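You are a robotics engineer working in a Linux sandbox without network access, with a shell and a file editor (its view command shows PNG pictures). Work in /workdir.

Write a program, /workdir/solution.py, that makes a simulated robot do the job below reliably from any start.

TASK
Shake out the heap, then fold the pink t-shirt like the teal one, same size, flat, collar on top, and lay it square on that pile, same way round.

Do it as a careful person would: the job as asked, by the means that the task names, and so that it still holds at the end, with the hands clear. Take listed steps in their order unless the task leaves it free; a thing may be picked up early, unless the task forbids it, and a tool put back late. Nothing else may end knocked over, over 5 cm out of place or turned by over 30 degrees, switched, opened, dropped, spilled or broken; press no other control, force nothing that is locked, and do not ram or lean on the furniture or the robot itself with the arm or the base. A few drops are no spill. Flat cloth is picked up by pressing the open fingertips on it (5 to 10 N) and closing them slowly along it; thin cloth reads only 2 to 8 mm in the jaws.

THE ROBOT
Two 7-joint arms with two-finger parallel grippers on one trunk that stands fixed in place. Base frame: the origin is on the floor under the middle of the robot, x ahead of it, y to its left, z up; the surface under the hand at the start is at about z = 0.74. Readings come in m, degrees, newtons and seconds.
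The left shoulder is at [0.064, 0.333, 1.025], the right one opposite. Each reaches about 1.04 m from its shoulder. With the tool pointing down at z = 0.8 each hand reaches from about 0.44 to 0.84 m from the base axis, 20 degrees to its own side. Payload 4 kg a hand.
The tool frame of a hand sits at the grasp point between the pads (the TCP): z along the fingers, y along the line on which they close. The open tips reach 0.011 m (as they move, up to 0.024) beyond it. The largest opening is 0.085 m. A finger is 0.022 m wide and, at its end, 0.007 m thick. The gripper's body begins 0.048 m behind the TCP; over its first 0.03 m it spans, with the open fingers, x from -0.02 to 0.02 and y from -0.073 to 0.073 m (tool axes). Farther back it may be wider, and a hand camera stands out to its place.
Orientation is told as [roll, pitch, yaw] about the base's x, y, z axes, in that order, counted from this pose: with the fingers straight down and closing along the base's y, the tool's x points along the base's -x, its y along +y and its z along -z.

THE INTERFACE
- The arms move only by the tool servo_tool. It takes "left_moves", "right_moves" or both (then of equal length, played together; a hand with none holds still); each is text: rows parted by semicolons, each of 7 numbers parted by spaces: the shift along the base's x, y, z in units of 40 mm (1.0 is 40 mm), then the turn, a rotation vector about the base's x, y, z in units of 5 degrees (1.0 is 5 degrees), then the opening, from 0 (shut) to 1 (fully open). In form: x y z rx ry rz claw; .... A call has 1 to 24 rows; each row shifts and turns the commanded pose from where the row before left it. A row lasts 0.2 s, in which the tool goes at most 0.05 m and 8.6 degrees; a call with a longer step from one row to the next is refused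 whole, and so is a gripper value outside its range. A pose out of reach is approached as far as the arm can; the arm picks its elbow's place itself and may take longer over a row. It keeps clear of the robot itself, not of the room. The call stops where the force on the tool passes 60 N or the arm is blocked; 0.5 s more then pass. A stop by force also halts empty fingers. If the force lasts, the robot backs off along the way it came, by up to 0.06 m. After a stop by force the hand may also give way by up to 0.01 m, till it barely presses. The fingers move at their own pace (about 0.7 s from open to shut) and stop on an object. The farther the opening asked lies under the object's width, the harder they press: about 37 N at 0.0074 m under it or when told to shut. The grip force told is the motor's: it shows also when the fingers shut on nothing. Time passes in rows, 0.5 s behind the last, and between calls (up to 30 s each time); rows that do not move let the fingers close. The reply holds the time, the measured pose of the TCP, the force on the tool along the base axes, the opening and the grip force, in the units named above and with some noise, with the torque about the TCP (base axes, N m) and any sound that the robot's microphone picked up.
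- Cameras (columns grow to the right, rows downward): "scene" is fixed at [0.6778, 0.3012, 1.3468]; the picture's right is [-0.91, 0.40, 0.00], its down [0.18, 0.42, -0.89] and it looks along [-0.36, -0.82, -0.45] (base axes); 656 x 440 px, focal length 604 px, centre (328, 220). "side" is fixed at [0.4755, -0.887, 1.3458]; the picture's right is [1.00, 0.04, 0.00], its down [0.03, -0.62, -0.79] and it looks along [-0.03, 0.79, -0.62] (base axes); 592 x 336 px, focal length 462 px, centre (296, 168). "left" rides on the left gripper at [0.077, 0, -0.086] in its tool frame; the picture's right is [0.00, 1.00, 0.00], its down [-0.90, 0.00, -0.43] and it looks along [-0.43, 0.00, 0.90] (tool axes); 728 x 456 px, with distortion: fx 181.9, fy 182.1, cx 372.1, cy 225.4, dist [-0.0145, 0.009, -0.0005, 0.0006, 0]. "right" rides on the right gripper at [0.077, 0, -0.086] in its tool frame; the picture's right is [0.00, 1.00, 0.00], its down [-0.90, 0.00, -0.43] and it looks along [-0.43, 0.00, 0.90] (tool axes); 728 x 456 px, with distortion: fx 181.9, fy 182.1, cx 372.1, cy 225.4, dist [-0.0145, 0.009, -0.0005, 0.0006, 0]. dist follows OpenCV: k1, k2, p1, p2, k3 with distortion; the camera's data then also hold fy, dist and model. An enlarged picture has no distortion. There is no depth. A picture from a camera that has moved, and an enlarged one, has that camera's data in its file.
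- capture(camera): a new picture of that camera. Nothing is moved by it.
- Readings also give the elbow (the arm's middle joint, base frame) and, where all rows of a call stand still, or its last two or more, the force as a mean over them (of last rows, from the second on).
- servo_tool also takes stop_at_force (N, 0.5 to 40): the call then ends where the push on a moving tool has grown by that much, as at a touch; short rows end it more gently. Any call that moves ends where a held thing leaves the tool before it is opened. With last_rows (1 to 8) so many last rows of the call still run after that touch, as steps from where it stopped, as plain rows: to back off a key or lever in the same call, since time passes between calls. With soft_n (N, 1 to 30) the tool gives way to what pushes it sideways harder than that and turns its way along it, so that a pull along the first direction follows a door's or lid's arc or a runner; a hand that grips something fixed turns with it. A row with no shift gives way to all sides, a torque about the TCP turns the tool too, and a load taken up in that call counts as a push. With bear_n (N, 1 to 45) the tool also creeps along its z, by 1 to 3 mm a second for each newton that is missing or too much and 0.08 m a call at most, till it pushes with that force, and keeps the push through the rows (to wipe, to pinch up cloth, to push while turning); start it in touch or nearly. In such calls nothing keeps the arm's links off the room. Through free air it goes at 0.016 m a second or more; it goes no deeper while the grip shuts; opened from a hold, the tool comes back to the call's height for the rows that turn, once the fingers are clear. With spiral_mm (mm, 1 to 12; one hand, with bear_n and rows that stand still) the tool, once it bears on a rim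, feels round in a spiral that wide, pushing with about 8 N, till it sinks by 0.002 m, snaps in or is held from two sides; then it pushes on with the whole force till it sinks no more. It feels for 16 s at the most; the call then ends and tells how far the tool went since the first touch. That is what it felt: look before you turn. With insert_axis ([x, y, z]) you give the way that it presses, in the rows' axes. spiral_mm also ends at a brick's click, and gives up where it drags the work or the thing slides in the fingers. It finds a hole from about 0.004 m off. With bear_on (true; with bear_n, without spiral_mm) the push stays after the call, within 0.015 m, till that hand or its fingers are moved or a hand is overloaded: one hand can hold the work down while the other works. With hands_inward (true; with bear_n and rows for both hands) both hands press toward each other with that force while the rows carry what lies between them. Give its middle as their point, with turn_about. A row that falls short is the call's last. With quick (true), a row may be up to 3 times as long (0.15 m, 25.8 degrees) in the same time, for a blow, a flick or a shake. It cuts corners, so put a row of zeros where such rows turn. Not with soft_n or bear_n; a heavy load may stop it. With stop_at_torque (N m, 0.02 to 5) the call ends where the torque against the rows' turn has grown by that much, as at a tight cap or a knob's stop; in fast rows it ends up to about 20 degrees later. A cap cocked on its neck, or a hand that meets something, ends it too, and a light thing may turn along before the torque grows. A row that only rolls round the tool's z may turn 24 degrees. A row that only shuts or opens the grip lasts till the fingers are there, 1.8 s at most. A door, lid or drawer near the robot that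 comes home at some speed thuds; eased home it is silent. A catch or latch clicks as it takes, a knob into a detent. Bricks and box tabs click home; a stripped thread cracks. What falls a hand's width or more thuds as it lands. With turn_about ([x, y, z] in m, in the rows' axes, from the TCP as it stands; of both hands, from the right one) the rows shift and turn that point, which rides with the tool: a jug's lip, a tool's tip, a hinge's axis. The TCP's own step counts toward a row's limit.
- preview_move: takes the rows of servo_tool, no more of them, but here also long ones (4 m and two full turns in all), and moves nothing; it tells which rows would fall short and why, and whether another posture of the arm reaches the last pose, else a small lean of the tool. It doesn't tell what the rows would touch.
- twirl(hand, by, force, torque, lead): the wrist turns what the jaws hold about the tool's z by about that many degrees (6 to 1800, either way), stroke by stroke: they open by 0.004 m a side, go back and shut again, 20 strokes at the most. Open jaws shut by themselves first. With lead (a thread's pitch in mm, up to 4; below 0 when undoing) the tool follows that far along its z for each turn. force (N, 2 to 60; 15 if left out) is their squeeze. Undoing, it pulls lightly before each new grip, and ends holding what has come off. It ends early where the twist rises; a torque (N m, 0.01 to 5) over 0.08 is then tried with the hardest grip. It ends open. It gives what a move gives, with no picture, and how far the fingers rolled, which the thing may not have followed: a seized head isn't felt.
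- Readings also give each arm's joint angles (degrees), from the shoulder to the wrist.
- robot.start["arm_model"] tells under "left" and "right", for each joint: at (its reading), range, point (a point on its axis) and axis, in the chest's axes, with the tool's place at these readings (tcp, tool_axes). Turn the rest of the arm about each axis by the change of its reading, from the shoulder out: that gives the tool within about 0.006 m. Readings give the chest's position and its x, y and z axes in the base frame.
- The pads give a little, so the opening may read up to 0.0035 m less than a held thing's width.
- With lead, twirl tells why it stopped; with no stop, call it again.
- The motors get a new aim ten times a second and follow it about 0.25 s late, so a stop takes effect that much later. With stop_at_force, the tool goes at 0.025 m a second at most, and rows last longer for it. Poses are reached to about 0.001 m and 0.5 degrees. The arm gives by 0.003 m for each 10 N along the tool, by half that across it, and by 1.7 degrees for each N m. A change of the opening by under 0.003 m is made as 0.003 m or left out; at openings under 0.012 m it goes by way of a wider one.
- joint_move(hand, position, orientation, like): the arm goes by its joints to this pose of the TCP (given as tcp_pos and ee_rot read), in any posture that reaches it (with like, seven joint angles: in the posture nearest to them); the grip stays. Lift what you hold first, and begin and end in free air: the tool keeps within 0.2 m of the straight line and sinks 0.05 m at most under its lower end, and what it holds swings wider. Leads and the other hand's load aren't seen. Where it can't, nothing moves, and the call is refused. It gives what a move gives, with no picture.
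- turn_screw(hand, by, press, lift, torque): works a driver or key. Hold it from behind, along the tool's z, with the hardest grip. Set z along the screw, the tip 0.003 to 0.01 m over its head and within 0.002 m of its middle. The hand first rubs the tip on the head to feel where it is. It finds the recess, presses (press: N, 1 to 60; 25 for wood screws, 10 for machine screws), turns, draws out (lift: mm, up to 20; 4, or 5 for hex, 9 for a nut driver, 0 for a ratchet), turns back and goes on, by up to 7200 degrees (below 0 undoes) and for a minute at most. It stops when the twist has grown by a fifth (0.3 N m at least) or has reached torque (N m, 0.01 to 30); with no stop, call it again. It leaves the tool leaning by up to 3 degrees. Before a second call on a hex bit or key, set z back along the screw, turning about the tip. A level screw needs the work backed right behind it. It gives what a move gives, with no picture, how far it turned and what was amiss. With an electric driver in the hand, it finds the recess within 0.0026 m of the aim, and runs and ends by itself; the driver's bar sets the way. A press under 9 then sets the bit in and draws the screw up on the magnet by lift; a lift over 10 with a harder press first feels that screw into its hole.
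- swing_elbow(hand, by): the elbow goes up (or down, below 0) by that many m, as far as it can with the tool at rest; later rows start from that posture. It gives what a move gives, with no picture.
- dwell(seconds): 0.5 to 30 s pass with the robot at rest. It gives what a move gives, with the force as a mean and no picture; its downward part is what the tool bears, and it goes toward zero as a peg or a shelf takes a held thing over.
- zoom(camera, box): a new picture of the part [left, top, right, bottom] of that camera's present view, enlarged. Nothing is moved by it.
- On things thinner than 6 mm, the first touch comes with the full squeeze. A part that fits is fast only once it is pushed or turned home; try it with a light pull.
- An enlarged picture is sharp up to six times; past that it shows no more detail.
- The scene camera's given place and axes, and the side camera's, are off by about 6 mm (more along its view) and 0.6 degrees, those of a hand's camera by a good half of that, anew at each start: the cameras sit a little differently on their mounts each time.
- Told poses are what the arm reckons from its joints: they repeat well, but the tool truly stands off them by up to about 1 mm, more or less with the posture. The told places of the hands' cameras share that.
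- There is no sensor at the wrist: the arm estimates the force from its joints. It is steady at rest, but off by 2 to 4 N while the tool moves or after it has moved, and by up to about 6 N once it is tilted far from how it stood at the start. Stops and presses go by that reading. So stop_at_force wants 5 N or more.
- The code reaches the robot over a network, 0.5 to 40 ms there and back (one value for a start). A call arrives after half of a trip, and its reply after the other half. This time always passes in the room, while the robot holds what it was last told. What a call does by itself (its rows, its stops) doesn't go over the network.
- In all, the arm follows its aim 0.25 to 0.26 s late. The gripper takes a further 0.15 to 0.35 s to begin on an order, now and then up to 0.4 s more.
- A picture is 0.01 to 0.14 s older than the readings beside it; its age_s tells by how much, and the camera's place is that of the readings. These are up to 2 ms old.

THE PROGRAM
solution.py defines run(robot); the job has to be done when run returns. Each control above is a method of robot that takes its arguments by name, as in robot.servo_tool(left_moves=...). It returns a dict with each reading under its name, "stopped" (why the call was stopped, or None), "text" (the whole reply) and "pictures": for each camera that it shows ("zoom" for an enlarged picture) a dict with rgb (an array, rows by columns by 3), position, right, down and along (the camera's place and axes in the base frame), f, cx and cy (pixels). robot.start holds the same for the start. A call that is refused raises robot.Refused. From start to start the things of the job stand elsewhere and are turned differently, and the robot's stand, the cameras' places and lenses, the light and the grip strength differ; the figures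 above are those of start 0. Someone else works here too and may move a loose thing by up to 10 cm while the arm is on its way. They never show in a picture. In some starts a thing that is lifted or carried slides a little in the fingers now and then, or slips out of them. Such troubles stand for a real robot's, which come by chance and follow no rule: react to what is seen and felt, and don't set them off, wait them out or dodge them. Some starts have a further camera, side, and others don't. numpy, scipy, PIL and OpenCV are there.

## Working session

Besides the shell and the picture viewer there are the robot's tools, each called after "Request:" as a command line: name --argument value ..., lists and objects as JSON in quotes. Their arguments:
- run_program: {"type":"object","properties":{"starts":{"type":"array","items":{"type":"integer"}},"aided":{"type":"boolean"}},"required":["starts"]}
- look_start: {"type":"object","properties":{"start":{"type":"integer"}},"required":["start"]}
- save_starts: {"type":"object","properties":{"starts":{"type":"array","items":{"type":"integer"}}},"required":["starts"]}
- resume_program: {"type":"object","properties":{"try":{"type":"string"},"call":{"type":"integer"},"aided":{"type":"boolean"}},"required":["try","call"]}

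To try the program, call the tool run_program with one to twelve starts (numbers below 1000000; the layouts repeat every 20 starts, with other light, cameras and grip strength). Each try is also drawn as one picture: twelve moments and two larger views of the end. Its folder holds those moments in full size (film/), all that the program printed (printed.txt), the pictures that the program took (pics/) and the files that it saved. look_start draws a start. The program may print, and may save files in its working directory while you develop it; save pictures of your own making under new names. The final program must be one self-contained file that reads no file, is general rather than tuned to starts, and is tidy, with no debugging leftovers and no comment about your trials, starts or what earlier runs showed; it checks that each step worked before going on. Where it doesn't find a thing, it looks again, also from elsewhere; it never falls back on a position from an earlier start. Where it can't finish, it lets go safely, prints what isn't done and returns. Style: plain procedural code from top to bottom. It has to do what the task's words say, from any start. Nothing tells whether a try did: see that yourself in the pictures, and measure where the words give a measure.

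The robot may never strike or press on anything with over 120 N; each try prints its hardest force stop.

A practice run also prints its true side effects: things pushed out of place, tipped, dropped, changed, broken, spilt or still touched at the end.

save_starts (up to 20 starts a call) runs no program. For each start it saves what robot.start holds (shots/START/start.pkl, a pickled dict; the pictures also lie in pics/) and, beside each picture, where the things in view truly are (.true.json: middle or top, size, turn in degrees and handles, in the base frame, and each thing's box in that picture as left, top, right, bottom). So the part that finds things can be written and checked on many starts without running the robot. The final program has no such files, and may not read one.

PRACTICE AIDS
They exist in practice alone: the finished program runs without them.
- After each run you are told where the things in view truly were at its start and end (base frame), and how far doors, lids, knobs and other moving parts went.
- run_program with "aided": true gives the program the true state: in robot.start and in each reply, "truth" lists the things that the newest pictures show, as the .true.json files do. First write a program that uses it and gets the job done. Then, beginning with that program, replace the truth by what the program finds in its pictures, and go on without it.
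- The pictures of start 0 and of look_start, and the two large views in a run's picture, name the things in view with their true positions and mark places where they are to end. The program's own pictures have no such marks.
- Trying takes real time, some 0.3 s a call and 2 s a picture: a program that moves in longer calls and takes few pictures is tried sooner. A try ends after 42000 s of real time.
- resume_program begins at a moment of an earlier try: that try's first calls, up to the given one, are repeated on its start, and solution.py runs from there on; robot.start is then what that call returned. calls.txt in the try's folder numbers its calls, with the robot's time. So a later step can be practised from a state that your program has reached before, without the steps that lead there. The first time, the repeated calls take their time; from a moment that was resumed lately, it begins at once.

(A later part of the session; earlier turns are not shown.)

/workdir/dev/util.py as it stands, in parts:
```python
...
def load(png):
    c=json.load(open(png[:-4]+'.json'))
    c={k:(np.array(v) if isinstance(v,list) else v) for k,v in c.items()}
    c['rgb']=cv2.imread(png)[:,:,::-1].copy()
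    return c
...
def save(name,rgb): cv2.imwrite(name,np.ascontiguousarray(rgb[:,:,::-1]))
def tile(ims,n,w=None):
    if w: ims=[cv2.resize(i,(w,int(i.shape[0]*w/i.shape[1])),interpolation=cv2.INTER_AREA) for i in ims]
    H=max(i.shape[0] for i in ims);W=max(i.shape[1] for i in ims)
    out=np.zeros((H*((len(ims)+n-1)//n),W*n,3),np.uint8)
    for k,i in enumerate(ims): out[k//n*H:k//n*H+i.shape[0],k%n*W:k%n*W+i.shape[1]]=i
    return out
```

View /workdir/view/a.png

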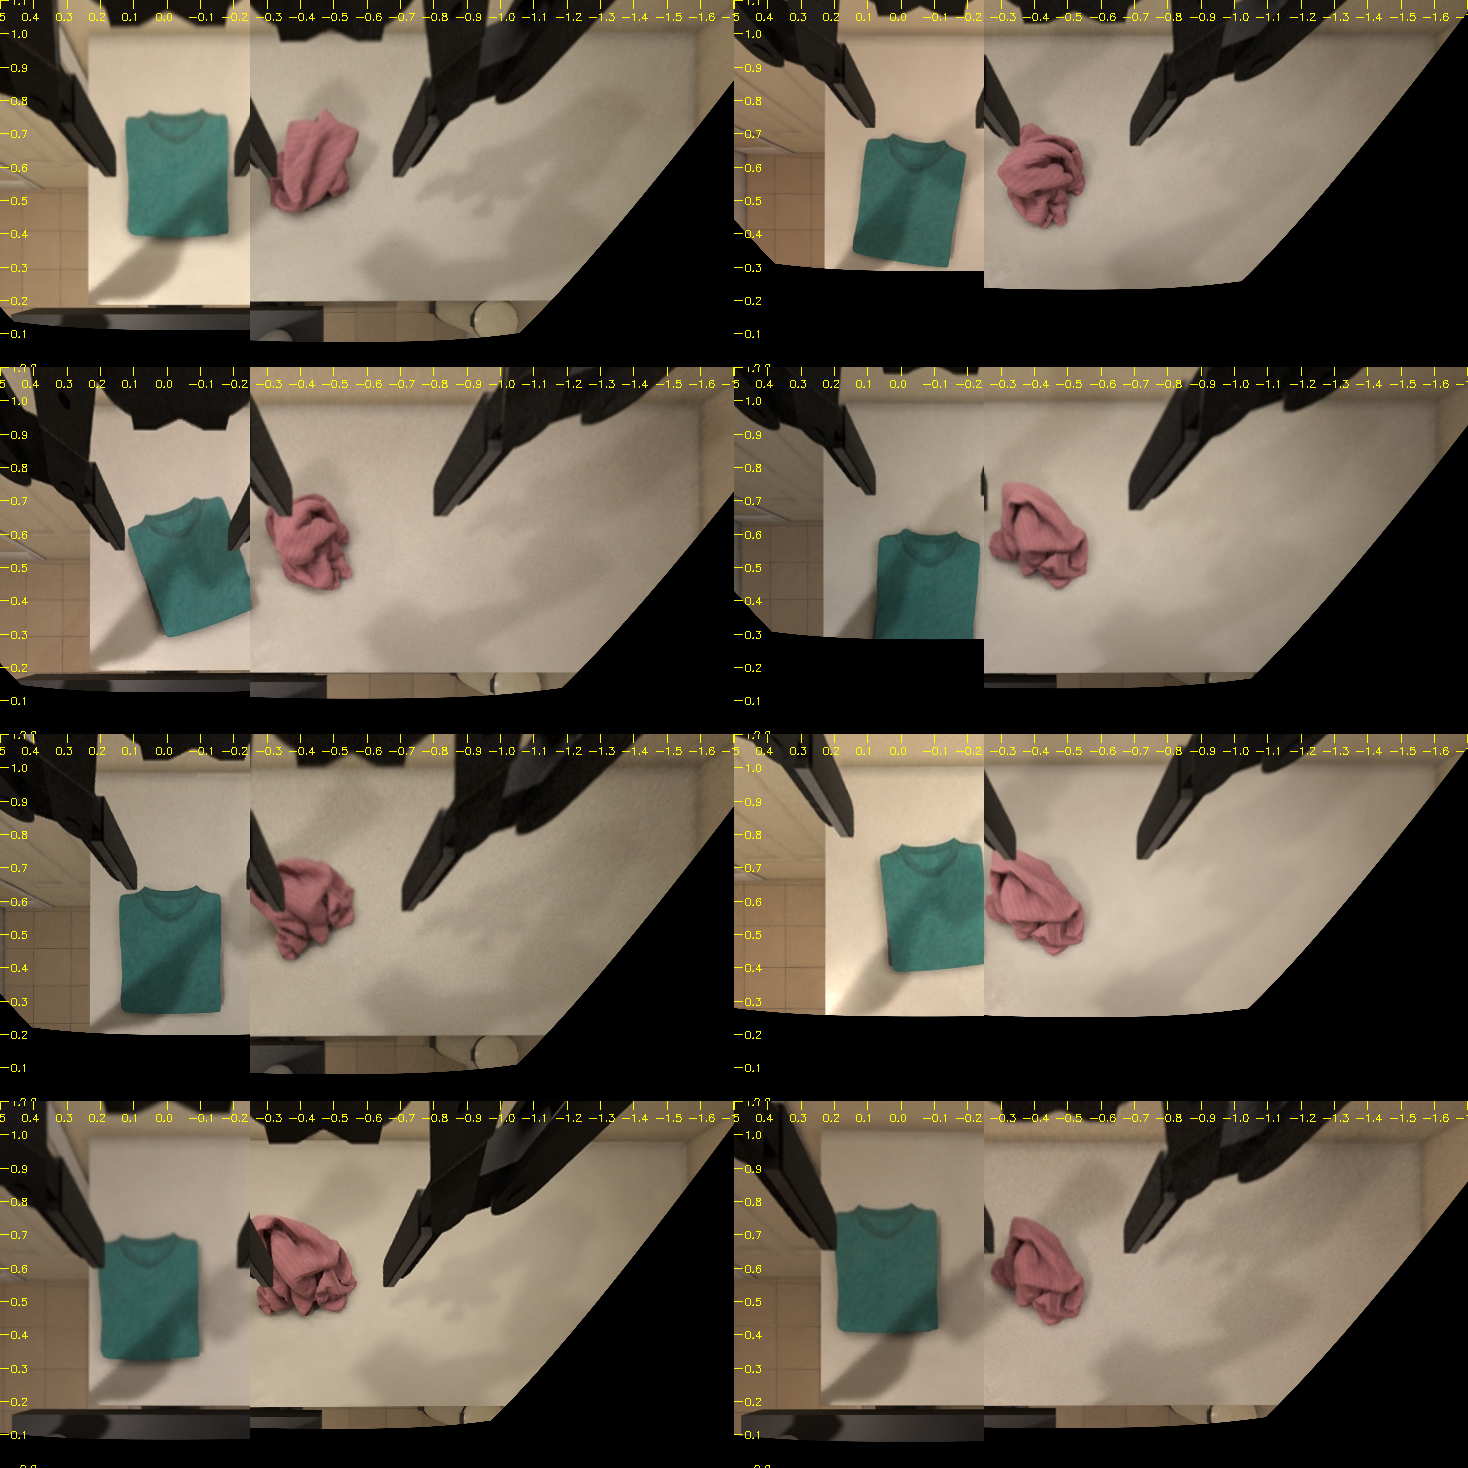

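View /workdir/view/b.png

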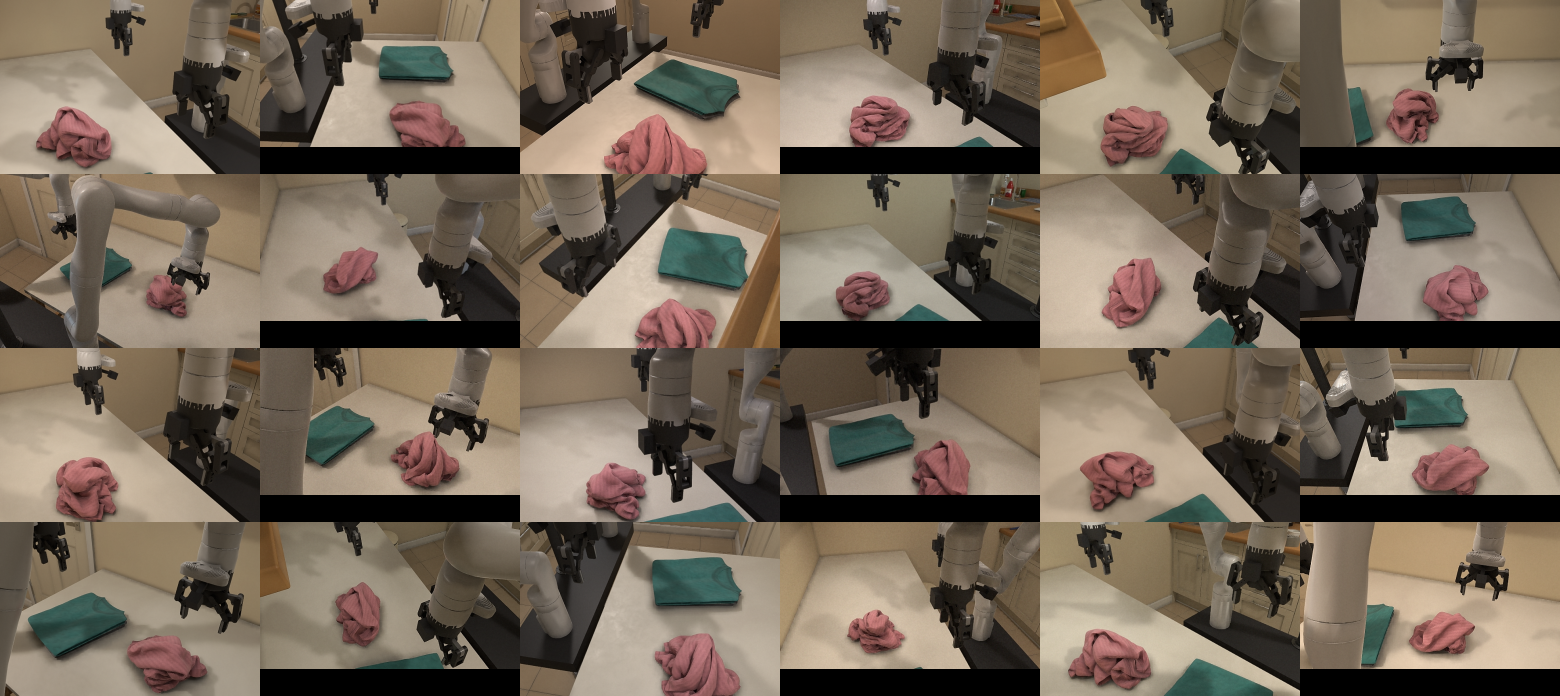

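```bash
cd /workdir; cat > solution.py <<'EOF'
import numpy as np, time, os, sys
from scipy.spatial.transform import Rotation as Rot
R0=np.diag([-1.,1.,-1.])
S={}
def upd(r):
    S['r']=r
    return r
def pose(h):
    r=S['r']
    return np.array(r[h+'_tcp_pos']), Rot.from_euler('xyz',r[h+'_ee_rot'],degrees=True)
def move(robot,goals,step=0.045,**kw):
    n=1
    d={}
    for h,(p,e,g) in goals.items():
        p0,r0=pose(h)
        dp=np.array(p)-p0
        dr=(Rot.from_euler('xyz',e,degrees=True)*r0.inv()).as_rotvec(degrees=True)
        d[h]=(dp,dr,g)
        n=max(n,int(np.ceil(np.linalg.norm(dp)/step)),int(np.ceil(np.linalg.norm(dr)/8)))
    while n>0:
        pass_n=n
        break
    left=n
    while left>0:
        m=min(24,left); left-=m
        a={h+'_moves':';'.join([' '.join(f'{v:.4f}' for v in [*(dp/n/0.04),*(dr/n/5),g])]*m) for h,(dp,dr,g) in d.items()}
        t=time.time()
        r=upd(robot.servo_tool(**a,**kw))
        print('real',round(time.time()-t,1),'t',r['time'],r['stopped'],list(r['pictures']),{h:(r[h+'_tcp_pos'],r[h+'_ee_rot'],r[h+'_ft_force'],r[h+'_grip_width'],r[h+'_joint angles']) for h in d})
    return r
def run(robot):
    print(os.getcwd(),os.listdir('.'),os.path.exists('/workdir/dev/util.py'),[m for m in dir(robot) if not m.startswith('_')])
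    upd(robot.start)
    r=move(robot,{'right':([0.45,-0.6,1.25],[0,-70,0],1),'left':([0.45,0.1,1.2],[0,-60,-30],1)})
    print(r['text'])
    t=time.time()
    r=robot.capture(camera='right'); print(time.time()-t, r['text'], list(r))
    robot.capture(camera='left')
    move(robot,{'right':([0.56,-0.44,1.0],[0,0,0],1)})
    move(robot,{'right':([0.56,-0.44,0.84],[0,0,0],1)})
    move(robot,{'right':([0.56,-0.44,0.84],[0,0,0],0)})
    move(robot,{'right':([0.5,-0.44,1.1],[0,0,0],0)})
    move(robot,{'right':([0.5,-0.44,1.45],[0,-70,0],0),'left':([0.45,0.1,1.15],[0,-60,-85],1)})
    robot.capture(camera='left')
    robot.capture(camera='scene')
    robot.zoom(camera='left',box=[264,50,464,250])
    r=robot.preview_move(left_moves='0 -20 0 0 0 0 1')
    print(r['text'])
EOF
```

```text
(no output)
```

Request:
run_program --starts '[0]' --aided true

```text
start 0: the program ran to its end; ended at 13 s after 12 calls; force stops 0; side effects: none; picture: runs/002_start0/film.png
truly, at the start (base frame, m): pink t-shirt middle [0.567, -0.441, 0.783], its own corners (two of the hem, then the upper outer ends) [[0.682, -0.456, 0.742], [0.623, -0.431, 0.741], [0.58, -0.311, 0.751], [0.625, -0.389, 0.741]], the middle of its top edge [0.498, -0.409, 0.763], 13% lying open; folded teal t-shirt middle [0.568, -0.032, 0.769], turned -89.0 degrees; folded grey t-shirt middle [0.585, -0.027, 0.749], turned -92.0 degrees
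truly, at the end (base frame, m): pink t-shirt middle [0.567, -0.441, 0.78], its own corners (two of the hem, then the upper outer ends) [[0.682, -0.456, 0.742], [0.623, -0.431, 0.741], [0.579, -0.309, 0.751], [0.624, -0.389, 0.741]], the middle of its top edge [0.497, -0.408, 0.762], 13% lying open; folded teal t-shirt middle [0.568, -0.032, 0.769], turned -89.0 degrees; folded grey t-shirt middle [0.585, -0.027, 0.749], turned -92.0 degrees
/workdir/runs/002_start0 ['.link', 'solution.py', 'printed.txt', 'pics'] True ['Refused', 'start']
real 4.9 t 2.4 None [] {'right': ([0.45, -0.6009, 1.2506], [0.4, -70.0, -0.2], [0.1, 1.8, -1.4], 0.0851, [-6.7, -6.1, 58.7, 109.6, -70.5, 60.5, -82.2]), 'left': ([0.4498, 0.1002, 1.2003], [0.5, -60.0, -30.5], [1.1, 0.9, 0.3], 0.0851, [50.3, -17.7, 13.0, 120.5, 28.6, 18.8, 152.4])}
time: 2.4
left_tcp_pos: [0.4498, 0.1002, 1.2003]
left_ee_rot: [0.5, -60.0, -30.5]
left_ft_force: [1.1, 0.9, 0.3]
left_torque: [-0.06, 0.05, 0.06]
left_grip_width: 0.0851
left_gripper_force: 0.1
left_joint angles: [50.3, -17.7, 13.0, 120.5, 28.6, 18.8, 152.4]
left_elbow: [-0.017, 0.431, 1.4262]
right_tcp_pos: [0.45, -0.6009, 1.2506]
right_ee_rot: [0.4, -70.0, -0.2]
right_ft_force: [0.1, 1.8, -1.4]
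right_torque: [0.2, -0.13, -0.24]
right_grip_width: 0.0851
right_gripper_force: 0.0
right_joint angles: [-6.7, -6.1, 58.7, 109.6, -70.5, 60.5, -82.2]
right_elbow: [0.0201, -0.3341, 1.444]
left joints allow a turn about the tool's z of: [60.0, -360.0]
right joints allow a turn about the tool's z of: [90.0, -360.0]
chest position: [-0.0001, 0.0, 1.0248]
chest axes: [[1.0, 0.0, 0.0], [0.0, 1.0, 0.0], [0.0, 0.0, 1.0]]
1.435912847518921 taken ['stopped', 'text', 'taken', 'truth', 'pictures']
real 4.2 t 4.8 None [] {'right': ([0.5598, -0.4395, 1.0008], [-0.5, 0.3, 0.1], [-0.8, 0.8, -0.9], 0.0851, [6.2, 31.5, 31.6, 75.8, -15.7, 77.2, -154.9])}
real 14.6 t 6.1 None [] {'right': ([0.56, -0.4395, 0.8405], [0.1, -0.1, 0.0], [-0.5, -1.2, -0.3], 0.0851, [3.4, 41.3, 26.3, 90.4, -21.5, 53.3, -149.7])}
real 70.0 t 7.9 None [] {'right': ([0.5593, -0.4403, 0.8394], [0.2, -0.2, 0.0], [-0.6, -0.3, 0.0], 0.0456, [3.2, 41.2, 26.2, 90.8, -21.7, 52.9, -149.5])}
real 67.1 t 9.8 None [] {'right': ([0.4998, -0.4393, 1.1005], [0.0, -0.1, 0.0], [-0.6, 0.8, -1.4], 0.0, [7.9, 20.5, 33.6, 73.9, -11.2, 88.7, -155.7])}
real 20.3 t 13.4 None [] {'right': ([0.5005, -0.4404, 1.4487], [0.1, -70.1, -0.3], [1.9, 1.9, -1.6], 0.0, [13.6, -18.8, 27.1, 82.4, -11.4, 46.7, -160.0]), 'left': ([0.4498, 0.1012, 1.15], [-0.6, -60.2, -84.6], [-1.0, -1.4, -2.2], 0.0851, [154.2, -90.7, 24.2, 104.1, 70.9, 92.6, 175.5])}
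left hand would fall short: row 1 (row 1: joint 1, 7 at its end (1 is at the shoulder); short by 0.471 m and 0.0 degrees; no clear posture reaches the last pose from here)
```

```bash
cd /workdir; ls -la runs/002_start0 runs/002_start0/*/; cat runs/002_start0/calls.txt | cut -c1-200; cd dev; python3 -c "
from util import *
save('../view/a.png',tile([load(f)['rgb'] for f in sorted(glob.glob('../runs/002_start0/pics/*.png'))],3,520))"
```

```text
runs/002_start0:
total 848
drwxr-xr-x 4 agent agent   4096 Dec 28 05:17 .
drwxr-xr-x 3 agent agent   4096 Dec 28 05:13 ..
-rw-r--r-- 1 agent agent    220 Jan  1  1970 calls.txt
drwxr-xr-x 2 agent agent   4096 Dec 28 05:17 film
-rw-r--r-- 1 agent agent 839205 Jan  1  1970 film.png
drwxr-xr-x 2 agent agent   4096 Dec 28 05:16 pics
-rw-r--r-- 1 agent agent   2343 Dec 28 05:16 printed.txt
-rw-r--r-- 1 agent agent   2030 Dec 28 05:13 solution.py

runs/002_start0/film/:
total 2268
drwxr-xr-x 2 agent agent   4096 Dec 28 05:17 .
drwxr-xr-x 4 agent agent   4096 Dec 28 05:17 ..
-rw-r--r-- 1 agent agent 208467 Jan  1  1970 00_0s.png
-rw-r--r-- 1 agent agent 208467 Jan  1  1970 01_0s.png
-rw-r--r-- 1 agent agent 188357 Jan  1  1970 02_6s.png
-rw-r--r-- 1 agent agent 188357 Jan  1  1970 03_6s.png
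-rw-r--r-- 1 agent agent 188357 Jan  1  1970 04_6s.png
-rw-r--r-- 1 agent agent 161692 Jan  1  1970 05_13s.png
-rw-r--r-- 1 agent agent 161692 Jan  1  1970 06_13s.png
-rw-r--r-- 1 agent agent 198236 Jan  1  1970 07_13s.png
-rw-r--r-- 1 agent agent 198236 Jan  1  1970 08_13s.png
-rw-r--r-- 1 agent agent 198236 Jan  1  1970 09_13s.png
-rw-r--r-- 1 agent agent 198274 Jan  1  1970 10_13s.png
-rw-r--r-- 1 agent agent 198274 Jan  1  1970 11_13s.png

runs/002_start0/pics/:
total 3272
drwxr-xr-x 2 agent agent   4096 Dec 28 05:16 .
drwxr-xr-x 4 agent agent   4096 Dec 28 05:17 ..
-rw-r--r-- 1 agent agent    276 Jan  1  1970 000_left.json
-rw-r--r-- 1 agent agent 378797 Jan  1  1970 000_left.png
-rw-r--r-- 1 agent agent    274 Jan  1  1970 000_right.json
-rw-r--r-- 1 agent agent 450524 Jan  1  1970 000_right.png
-rw-r--r-- 1 agent agent    196 Jan  1  1970 000_scene.json
-rw-r--r-- 1 agent agent 319976 Jan  1  1970 000_scene.png
-rw-r--r-- 1 agent agent    196 Jan  1  1970 000_side.json
-rw-r--r-- 1 agent agent 252178 Jan  1  1970 000_side.png
-rw-r--r-- 1 agent agent    271 Jan  1  1970 002_right.json
-rw-r--r-- 1 agent agent 439456 Jan  1  1970 002_right.png
-rw-r--r-- 1 agent agent    275 Jan  1  1970 003_left.json
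-rw-r--r-- 1 agent agent 382516 Jan  1  1970 003_left.png
-rw-r--r-- 1 agent agent    278 Jan  1  1970 011_left.json
-rw-r--r-- 1 agent agent 386732 Jan  1  1970 011_left.png
-rw-r--r-- 1 agent agent    195 Jan  1  1970 012_scene.json
-rw-r--r-- 1 agent agent 312971 Jan  1  1970 012_scene.png
-rw-r--r-- 1 agent agent    198 Jan  1  1970 013_zoom.json
-rw-r--r-- 1 agent agent 360771 Jan  1  1970 013_zoom.png
1 2.4 s servo_tool
2 2.4 s capture
3 2.4 s capture
4 4.8 s servo_tool
5 6.1 s servo_tool
6 7.9 s servo_tool
7 9.8 s servo_tool
8 13.4 s servo_tool
9 13.4 s capture
10 13.4 s capture
11 13.5 s zoom
12 13.5 s preview_move
```

View /workdir/runs/002_start0/film.png

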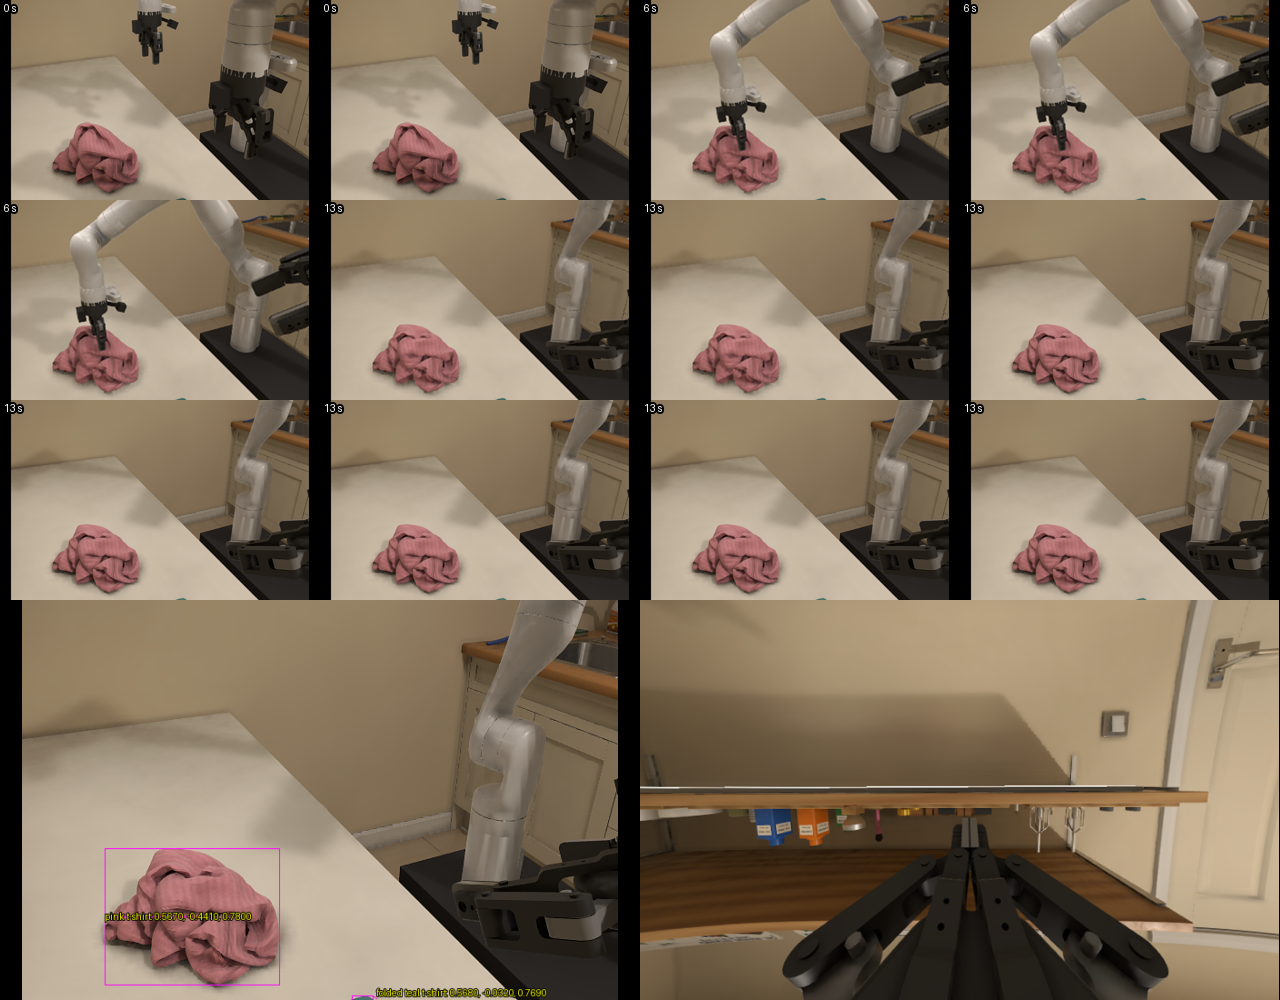

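View /workdir/view/a.png

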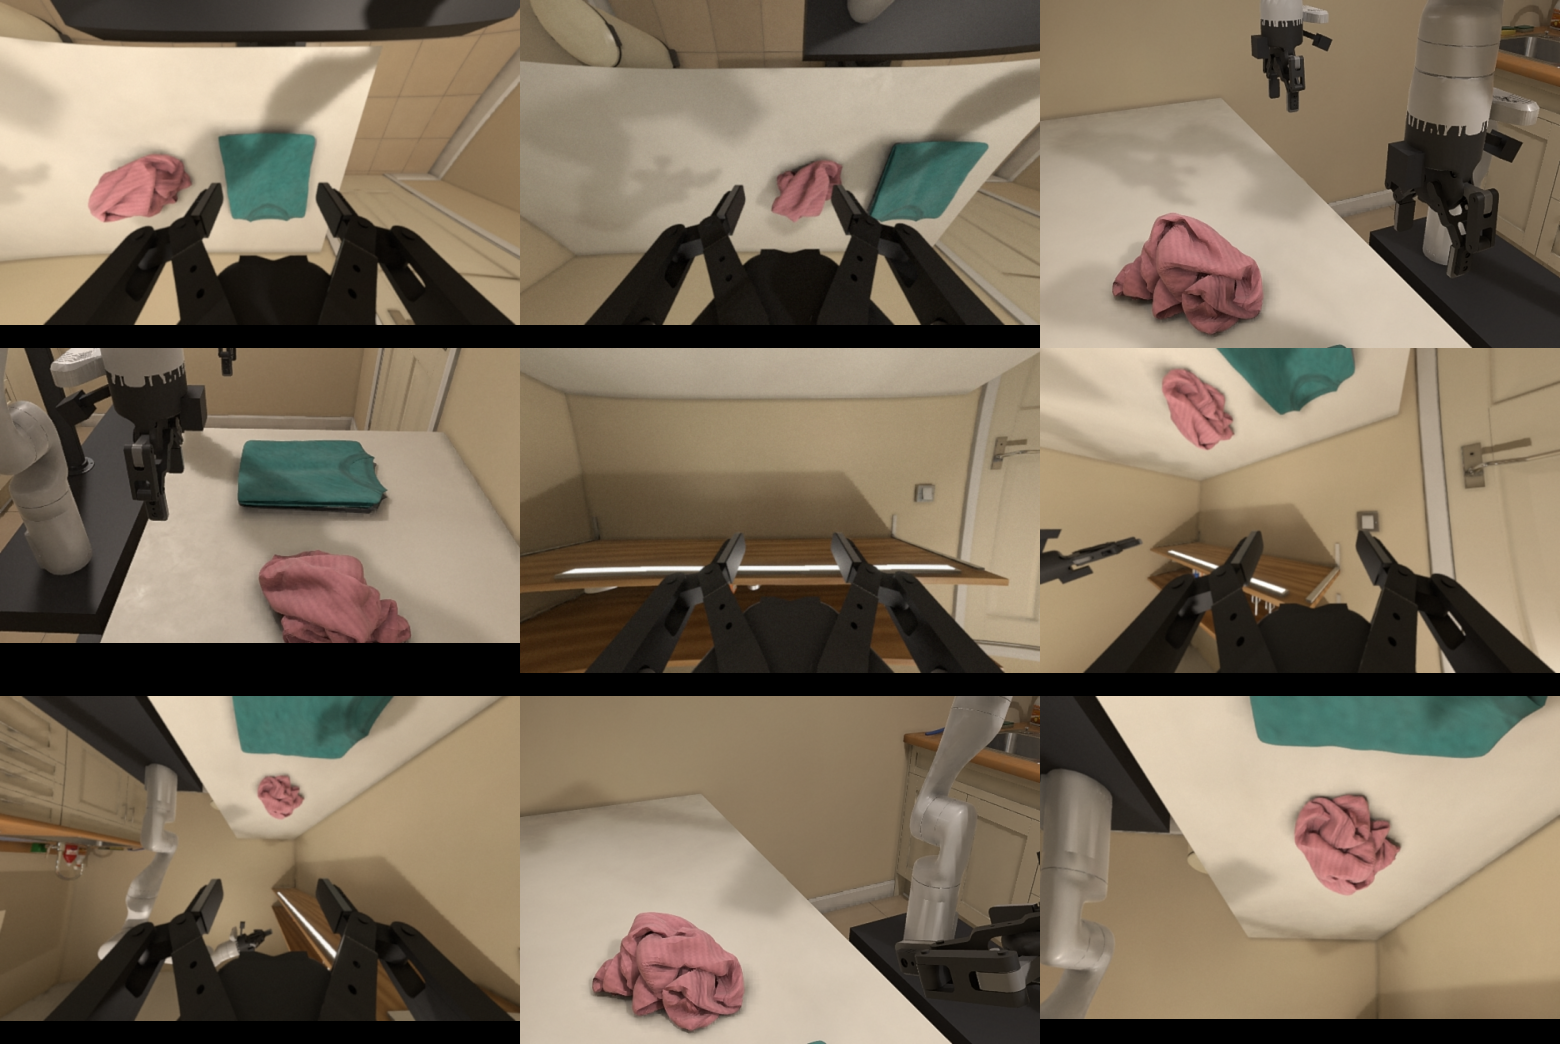

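```bash
cd /workdir; cat > dev/kin.py <<'EOF'
import numpy as np, pickle
from scipy.spatial.transform import Rotation as Rot
R0=np.diag([-1.,1.,-1.])
ST=pickle.load(open('/workdir/shots/0/start.pkl','rb'))
def E(e): return Rot.from_euler('xyz',e,degrees=True).as_matrix()@R0
def rod(a,t):
    K=np.array([[0,-a[2],a[1]],[a[2],0,-a[0]],[-a[1],a[0],0]])
    return np.eye(3)+np.sin(t)*K+(1-np.cos(t))*K@K
def fk(h,q,st=ST):
    m=st['arm_model'][h]; R=np.eye(3); t=np.array(st['chest position'],float); P=[];A=[]
    for i in range(7):
        a=np.array(m['axis'][i]);a/=np.linalg.norm(a);p=np.array(m['point'][i])
        P.append(R@p+t);A.append(R@a)
        r=rod(a,np.radians(q[i]-m['at'][i]))
        t=t+R@(p-r@p);R=R@r
    return R@np.array(m['tcp'])+t, R@np.array(m['tool_axes']).T, np.array(P), np.array(A)
def ik(h,p,R,q0,st=ST,n=100):
    q=np.array(q0,float); rg=np.array(st['arm_model'][h]['range'])
    for _ in range(n):
        t,r,P,A=fk(h,q,st)
        e=np.r_[p-t,0.3*Rot.from_matrix(R@r.T).as_rotvec()]
        if np.linalg.norm(e)<2e-4: break
        J=np.r_[np.cross(A,t-P).T,0.3*A.T]
        dq=np.degrees(J.T@np.linalg.solve(J@J.T+1e-3*np.eye(6),e))
        dq*=min(1,15/np.abs(dq).max())
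        q=np.clip(q+dq,rg[:,0]+3,rg[:,1]-3)
    return q,np.linalg.norm(e)
if __name__=='__main__':
    np.set_printoptions(precision=3,suppress=True)
    print(fk('right',[13.6, -18.8, 27.1, 82.4, -11.4, 46.7, -160.0])[:3])
    print(fk('left',[154.2, -90.7, 24.2, 104.1, 70.9, 92.6, 175.5])[:3])
    print(E([-0.6, -60.2, -84.6]))
    for e,p in [([0,60,90],[0.45,0.1,1.15]),([0,90,90],[0.45,0.1,1.15]),([0,90,120],[0.35,0.1,1.2]),([0,70,110],[0.35,0.1,1.3])]:
        q,err=ik('left',np.array(p),E(e),[51.9, 24.1, 4.5, 76.2, -1.9, 79.7, 0]); print(e,p,q,err,fk('left',q)[2][[3,5]])
EOF
cd dev; python3 kin.py; python3 -c "
from util import *
c=load('../runs/002_start0/pics/002_right.png'); d=load('../runs/002_start0/pics/003_left.png')
np.set_printoptions(precision=3,suppress=True)
def ray(c,u,v):
    return c['along']+c['right']*(u-c['cx'])/c['f']+c['down']*(v-c['cy'])/c['f']
for v in [70,268,330]:
    r=ray(c,372,v); print(c['position'],r, c['position']+r*(1.0-c['position'][0])/r[0], c['position']+r*(1.42-c['position'][2])/r[2])
"
```

```text
(array([ 0.5  , -0.441,  1.448]), array([[-0.34 ,  0.004,  0.94 ],
       [ 0.002,  1.   , -0.004],
       [-0.94 ,  0.   , -0.34 ]]), array([[ 0.06 , -0.33 ,  0.896],
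       [ 0.061, -0.335,  1.025],
       [-0.003, -0.357,  1.224],
       [-0.068, -0.367,  1.424],
       [ 0.116, -0.414,  1.51 ],
       [ 0.209, -0.44 ,  1.554],
       [ 0.367, -0.441,  1.497]]))
(array([0.449, 0.101, 1.15 ]), array([[-0.045,  0.996,  0.072],
       [ 0.494,  0.084, -0.865],
       [-0.868, -0.004, -0.496]]), array([[0.06 , 0.33 , 0.896],
       [0.062, 0.325, 1.025],
       [0.254, 0.411, 1.022],
       [0.441, 0.508, 1.022],
       [0.431, 0.417, 1.21 ],
       [0.427, 0.369, 1.304],
       [0.439, 0.224, 1.221]]))
[[-0.047  0.996  0.071]
 [ 0.495  0.085 -0.865]
 [-0.868 -0.005 -0.497]]
[0, 60, 90] [0.45, 0.1, 1.15] [  6.814  14.38   15.878 100.055 -62.863  86.537 115.642] 1.3155490206103395e-05 [[0.166 0.323 1.432]
 [0.45  0.368 1.305]]
[0, 90, 90] [0.45, 0.1, 1.15] [  2.896  29.143  20.102 113.232 -84.223 106.675 142.966] 7.021468802552201e-06 [[0.267 0.325 1.391]
 [0.45  0.41  1.15 ]]
[0, 90, 120] [0.35, 0.1, 1.2] [100.56  -58.191  49.159 142.    -20.775 -20.187  59.966] 0.09104854142256927 [[0.132 0.678 1.251]
 [0.221 0.376 1.232]]
[0, 70, 110] [0.35, 0.1, 1.3] [ 58.428 -28.322  38.79  111.538 -45.433  50.861  71.042] 0.00013552213138551088 [[-0.037  0.501  1.397]
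 [ 0.25   0.373  1.406]]
[ 0.343 -0.601  1.208] [ 1.077  0.001 -0.754] [ 1.    -0.601  0.748] [ 0.04  -0.602  1.42 ]
[ 0.343 -0.601  1.208] [0.973 0.    0.329] [ 1.    -0.601  1.43 ] [ 0.971 -0.601  1.42 ]
[ 0.343 -0.601  1.208] [0.94  0.    0.668] [ 1.    -0.601  1.675] [ 0.642 -0.601  1.42 ]
```

```bash
cd /workdir; cat > dev/lib0.py <<'EOF'
import numpy as np, time, os, sys, cv2
from scipy.spatial.transform import Rotation as Rot
R0=np.diag([-1.,1.,-1.])
S={'g':{'left':1,'right':1}}
def E(e): return Rot.from_euler('xyz',e,degrees=True)
def init(robot):
    S['robot']=robot; S['r']=dict(robot.start); S['t0']=time.time(); S['last']=time.time()
def upd(r,tag=''):
    t0=S['r'].get('time',0)
    S['r'].update(r); r=S['r']
    now=time.time()
    print(f"[{tag}] real {now-S['last']:.0f} sim {r['time']:.1f} (+{r['time']-t0:.1f})",r['stopped'] or '',*[f"{h[0]}:{r[h+'_tcp_pos']} {r[h+'_ee_rot']} F{r[h+'_ft_force']} w{r[h+'_grip_width']} g{r[h+'_gripper_force']}" for h in S.get('show',['left','right'])],flush=True)
    S['last']=now
    return r
def pose(h):
    r=S['r']
    return np.array(r[h+'_tcp_pos']), E(r[h+'_ee_rot'])
def truth():
    t=S['r'].get('truth')
    if t is None: return None
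    for x in (t['things'] if isinstance(t,dict) else t):
        if 'pink' in x['name']: return x
def path(ways,step=0.048,ang=8.4,tag='',**kw):
    """ways: {hand:[(p,rot,g[,n]),...]} equal length lists"""
    rows={h:[] for h in ways}
    cur={h:pose(h) for h in ways}
    for i in range(len(next(iter(ways.values())))):
        n=1;d={}
        for h,w in ways.items():
            p,e,g=w[i][:3]
            p0,r0=cur[h]
            p=p0 if p is None else np.array(p,float)
            e=r0 if e is None else (e if isinstance(e,Rot) else E(e))
            dp=p-p0; dr=(e*r0.inv()).as_rotvec(degrees=True)
            d[h]=(dp,dr,g);cur[h]=(p,e)
            n=max(n,int(np.ceil(np.linalg.norm(dp)/step)),int(np.ceil(np.linalg.norm(dr)/ang)),w[i][3] if len(w[i])>3 else 1)
        for h,(dp,dr,g) in d.items():
            rows[h]+=[' '.join(f'{v:.4f}' for v in [*(dp/n/0.04),*(dr/n/5),g])]*n
    N=len(next(iter(rows.values())))
    S['show']=list(ways)
    for i in range(0,N,24):
        r=upd(S['robot'].servo_tool(**{h+'_moves':';'.join(v[i:i+24]) for h,v in rows.items()},**kw),tag)
        if r['stopped']: break
    return r
def fast(ways,**kw): return path(ways,step=0.14,ang=24,quick=True,**kw)
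def jmove(h,p,e,like=None):
    if isinstance(e,Rot): e=e.as_euler('xyz',degrees=True)
    S['show']=[h]
    r=upd(S['robot'].joint_move(hand=h,position=[float(v) for v in p],orientation=[float(v) for v in e],**({'like':[float(v) for v in like]} if like is not None else {})),'jmove')
    print('   q',r[h+'_joint angles'])
    return r
def cap(c,box=None):
    r=S['robot'].capture(camera=c) if box is None else S['robot'].zoom(camera=c,box=[int(v) for v in box])
    if 'truth' in r: S['r']['truth']=r['truth']
    t=truth()
    if t: print('   truth',{k:t[k] for k in('own_corners','neck','lies_open','centre') if k in t})
    return r['pictures'][c if box is None else 'zoom']
def dwell(s): return upd(S['robot'].dwell(seconds=s),'dwell')
EOF
cat > solution.py <<'EOF'
import sys; sys.path.insert(0,'/workdir/dev')
from lib0 import *
def run(robot):
    init(robot); print('begin',time.strftime('%X'))
    jmove('left',[0.45,0.1,1.25],[0,70,90],[7,14,16,100,-63,86,115])
    c=truth()['centre']
    path({'right':[([c[0],c[1],0.95],[0,0,0],1)]})
    path({'right':[([c[0],c[1],0.775],[0,0,0],1)]},tag='down')
    path({'right':[(None,None,0)]},tag='close')
    cap('right')
    fast({'right':[([0.5,-0.45,1.1],[0,0,0],0),([0.45,-0.5,1.6],[0,-80,0],0)]},tag='lift')
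    cap('left')
    dwell(1)
    cap('left',[214,100,514,400])
    dwell(2)
    cap('left',[214,100,514,400])
    dwell(1)
    print('end',time.strftime('%X'))
EOF
```

```text
(no output)
```

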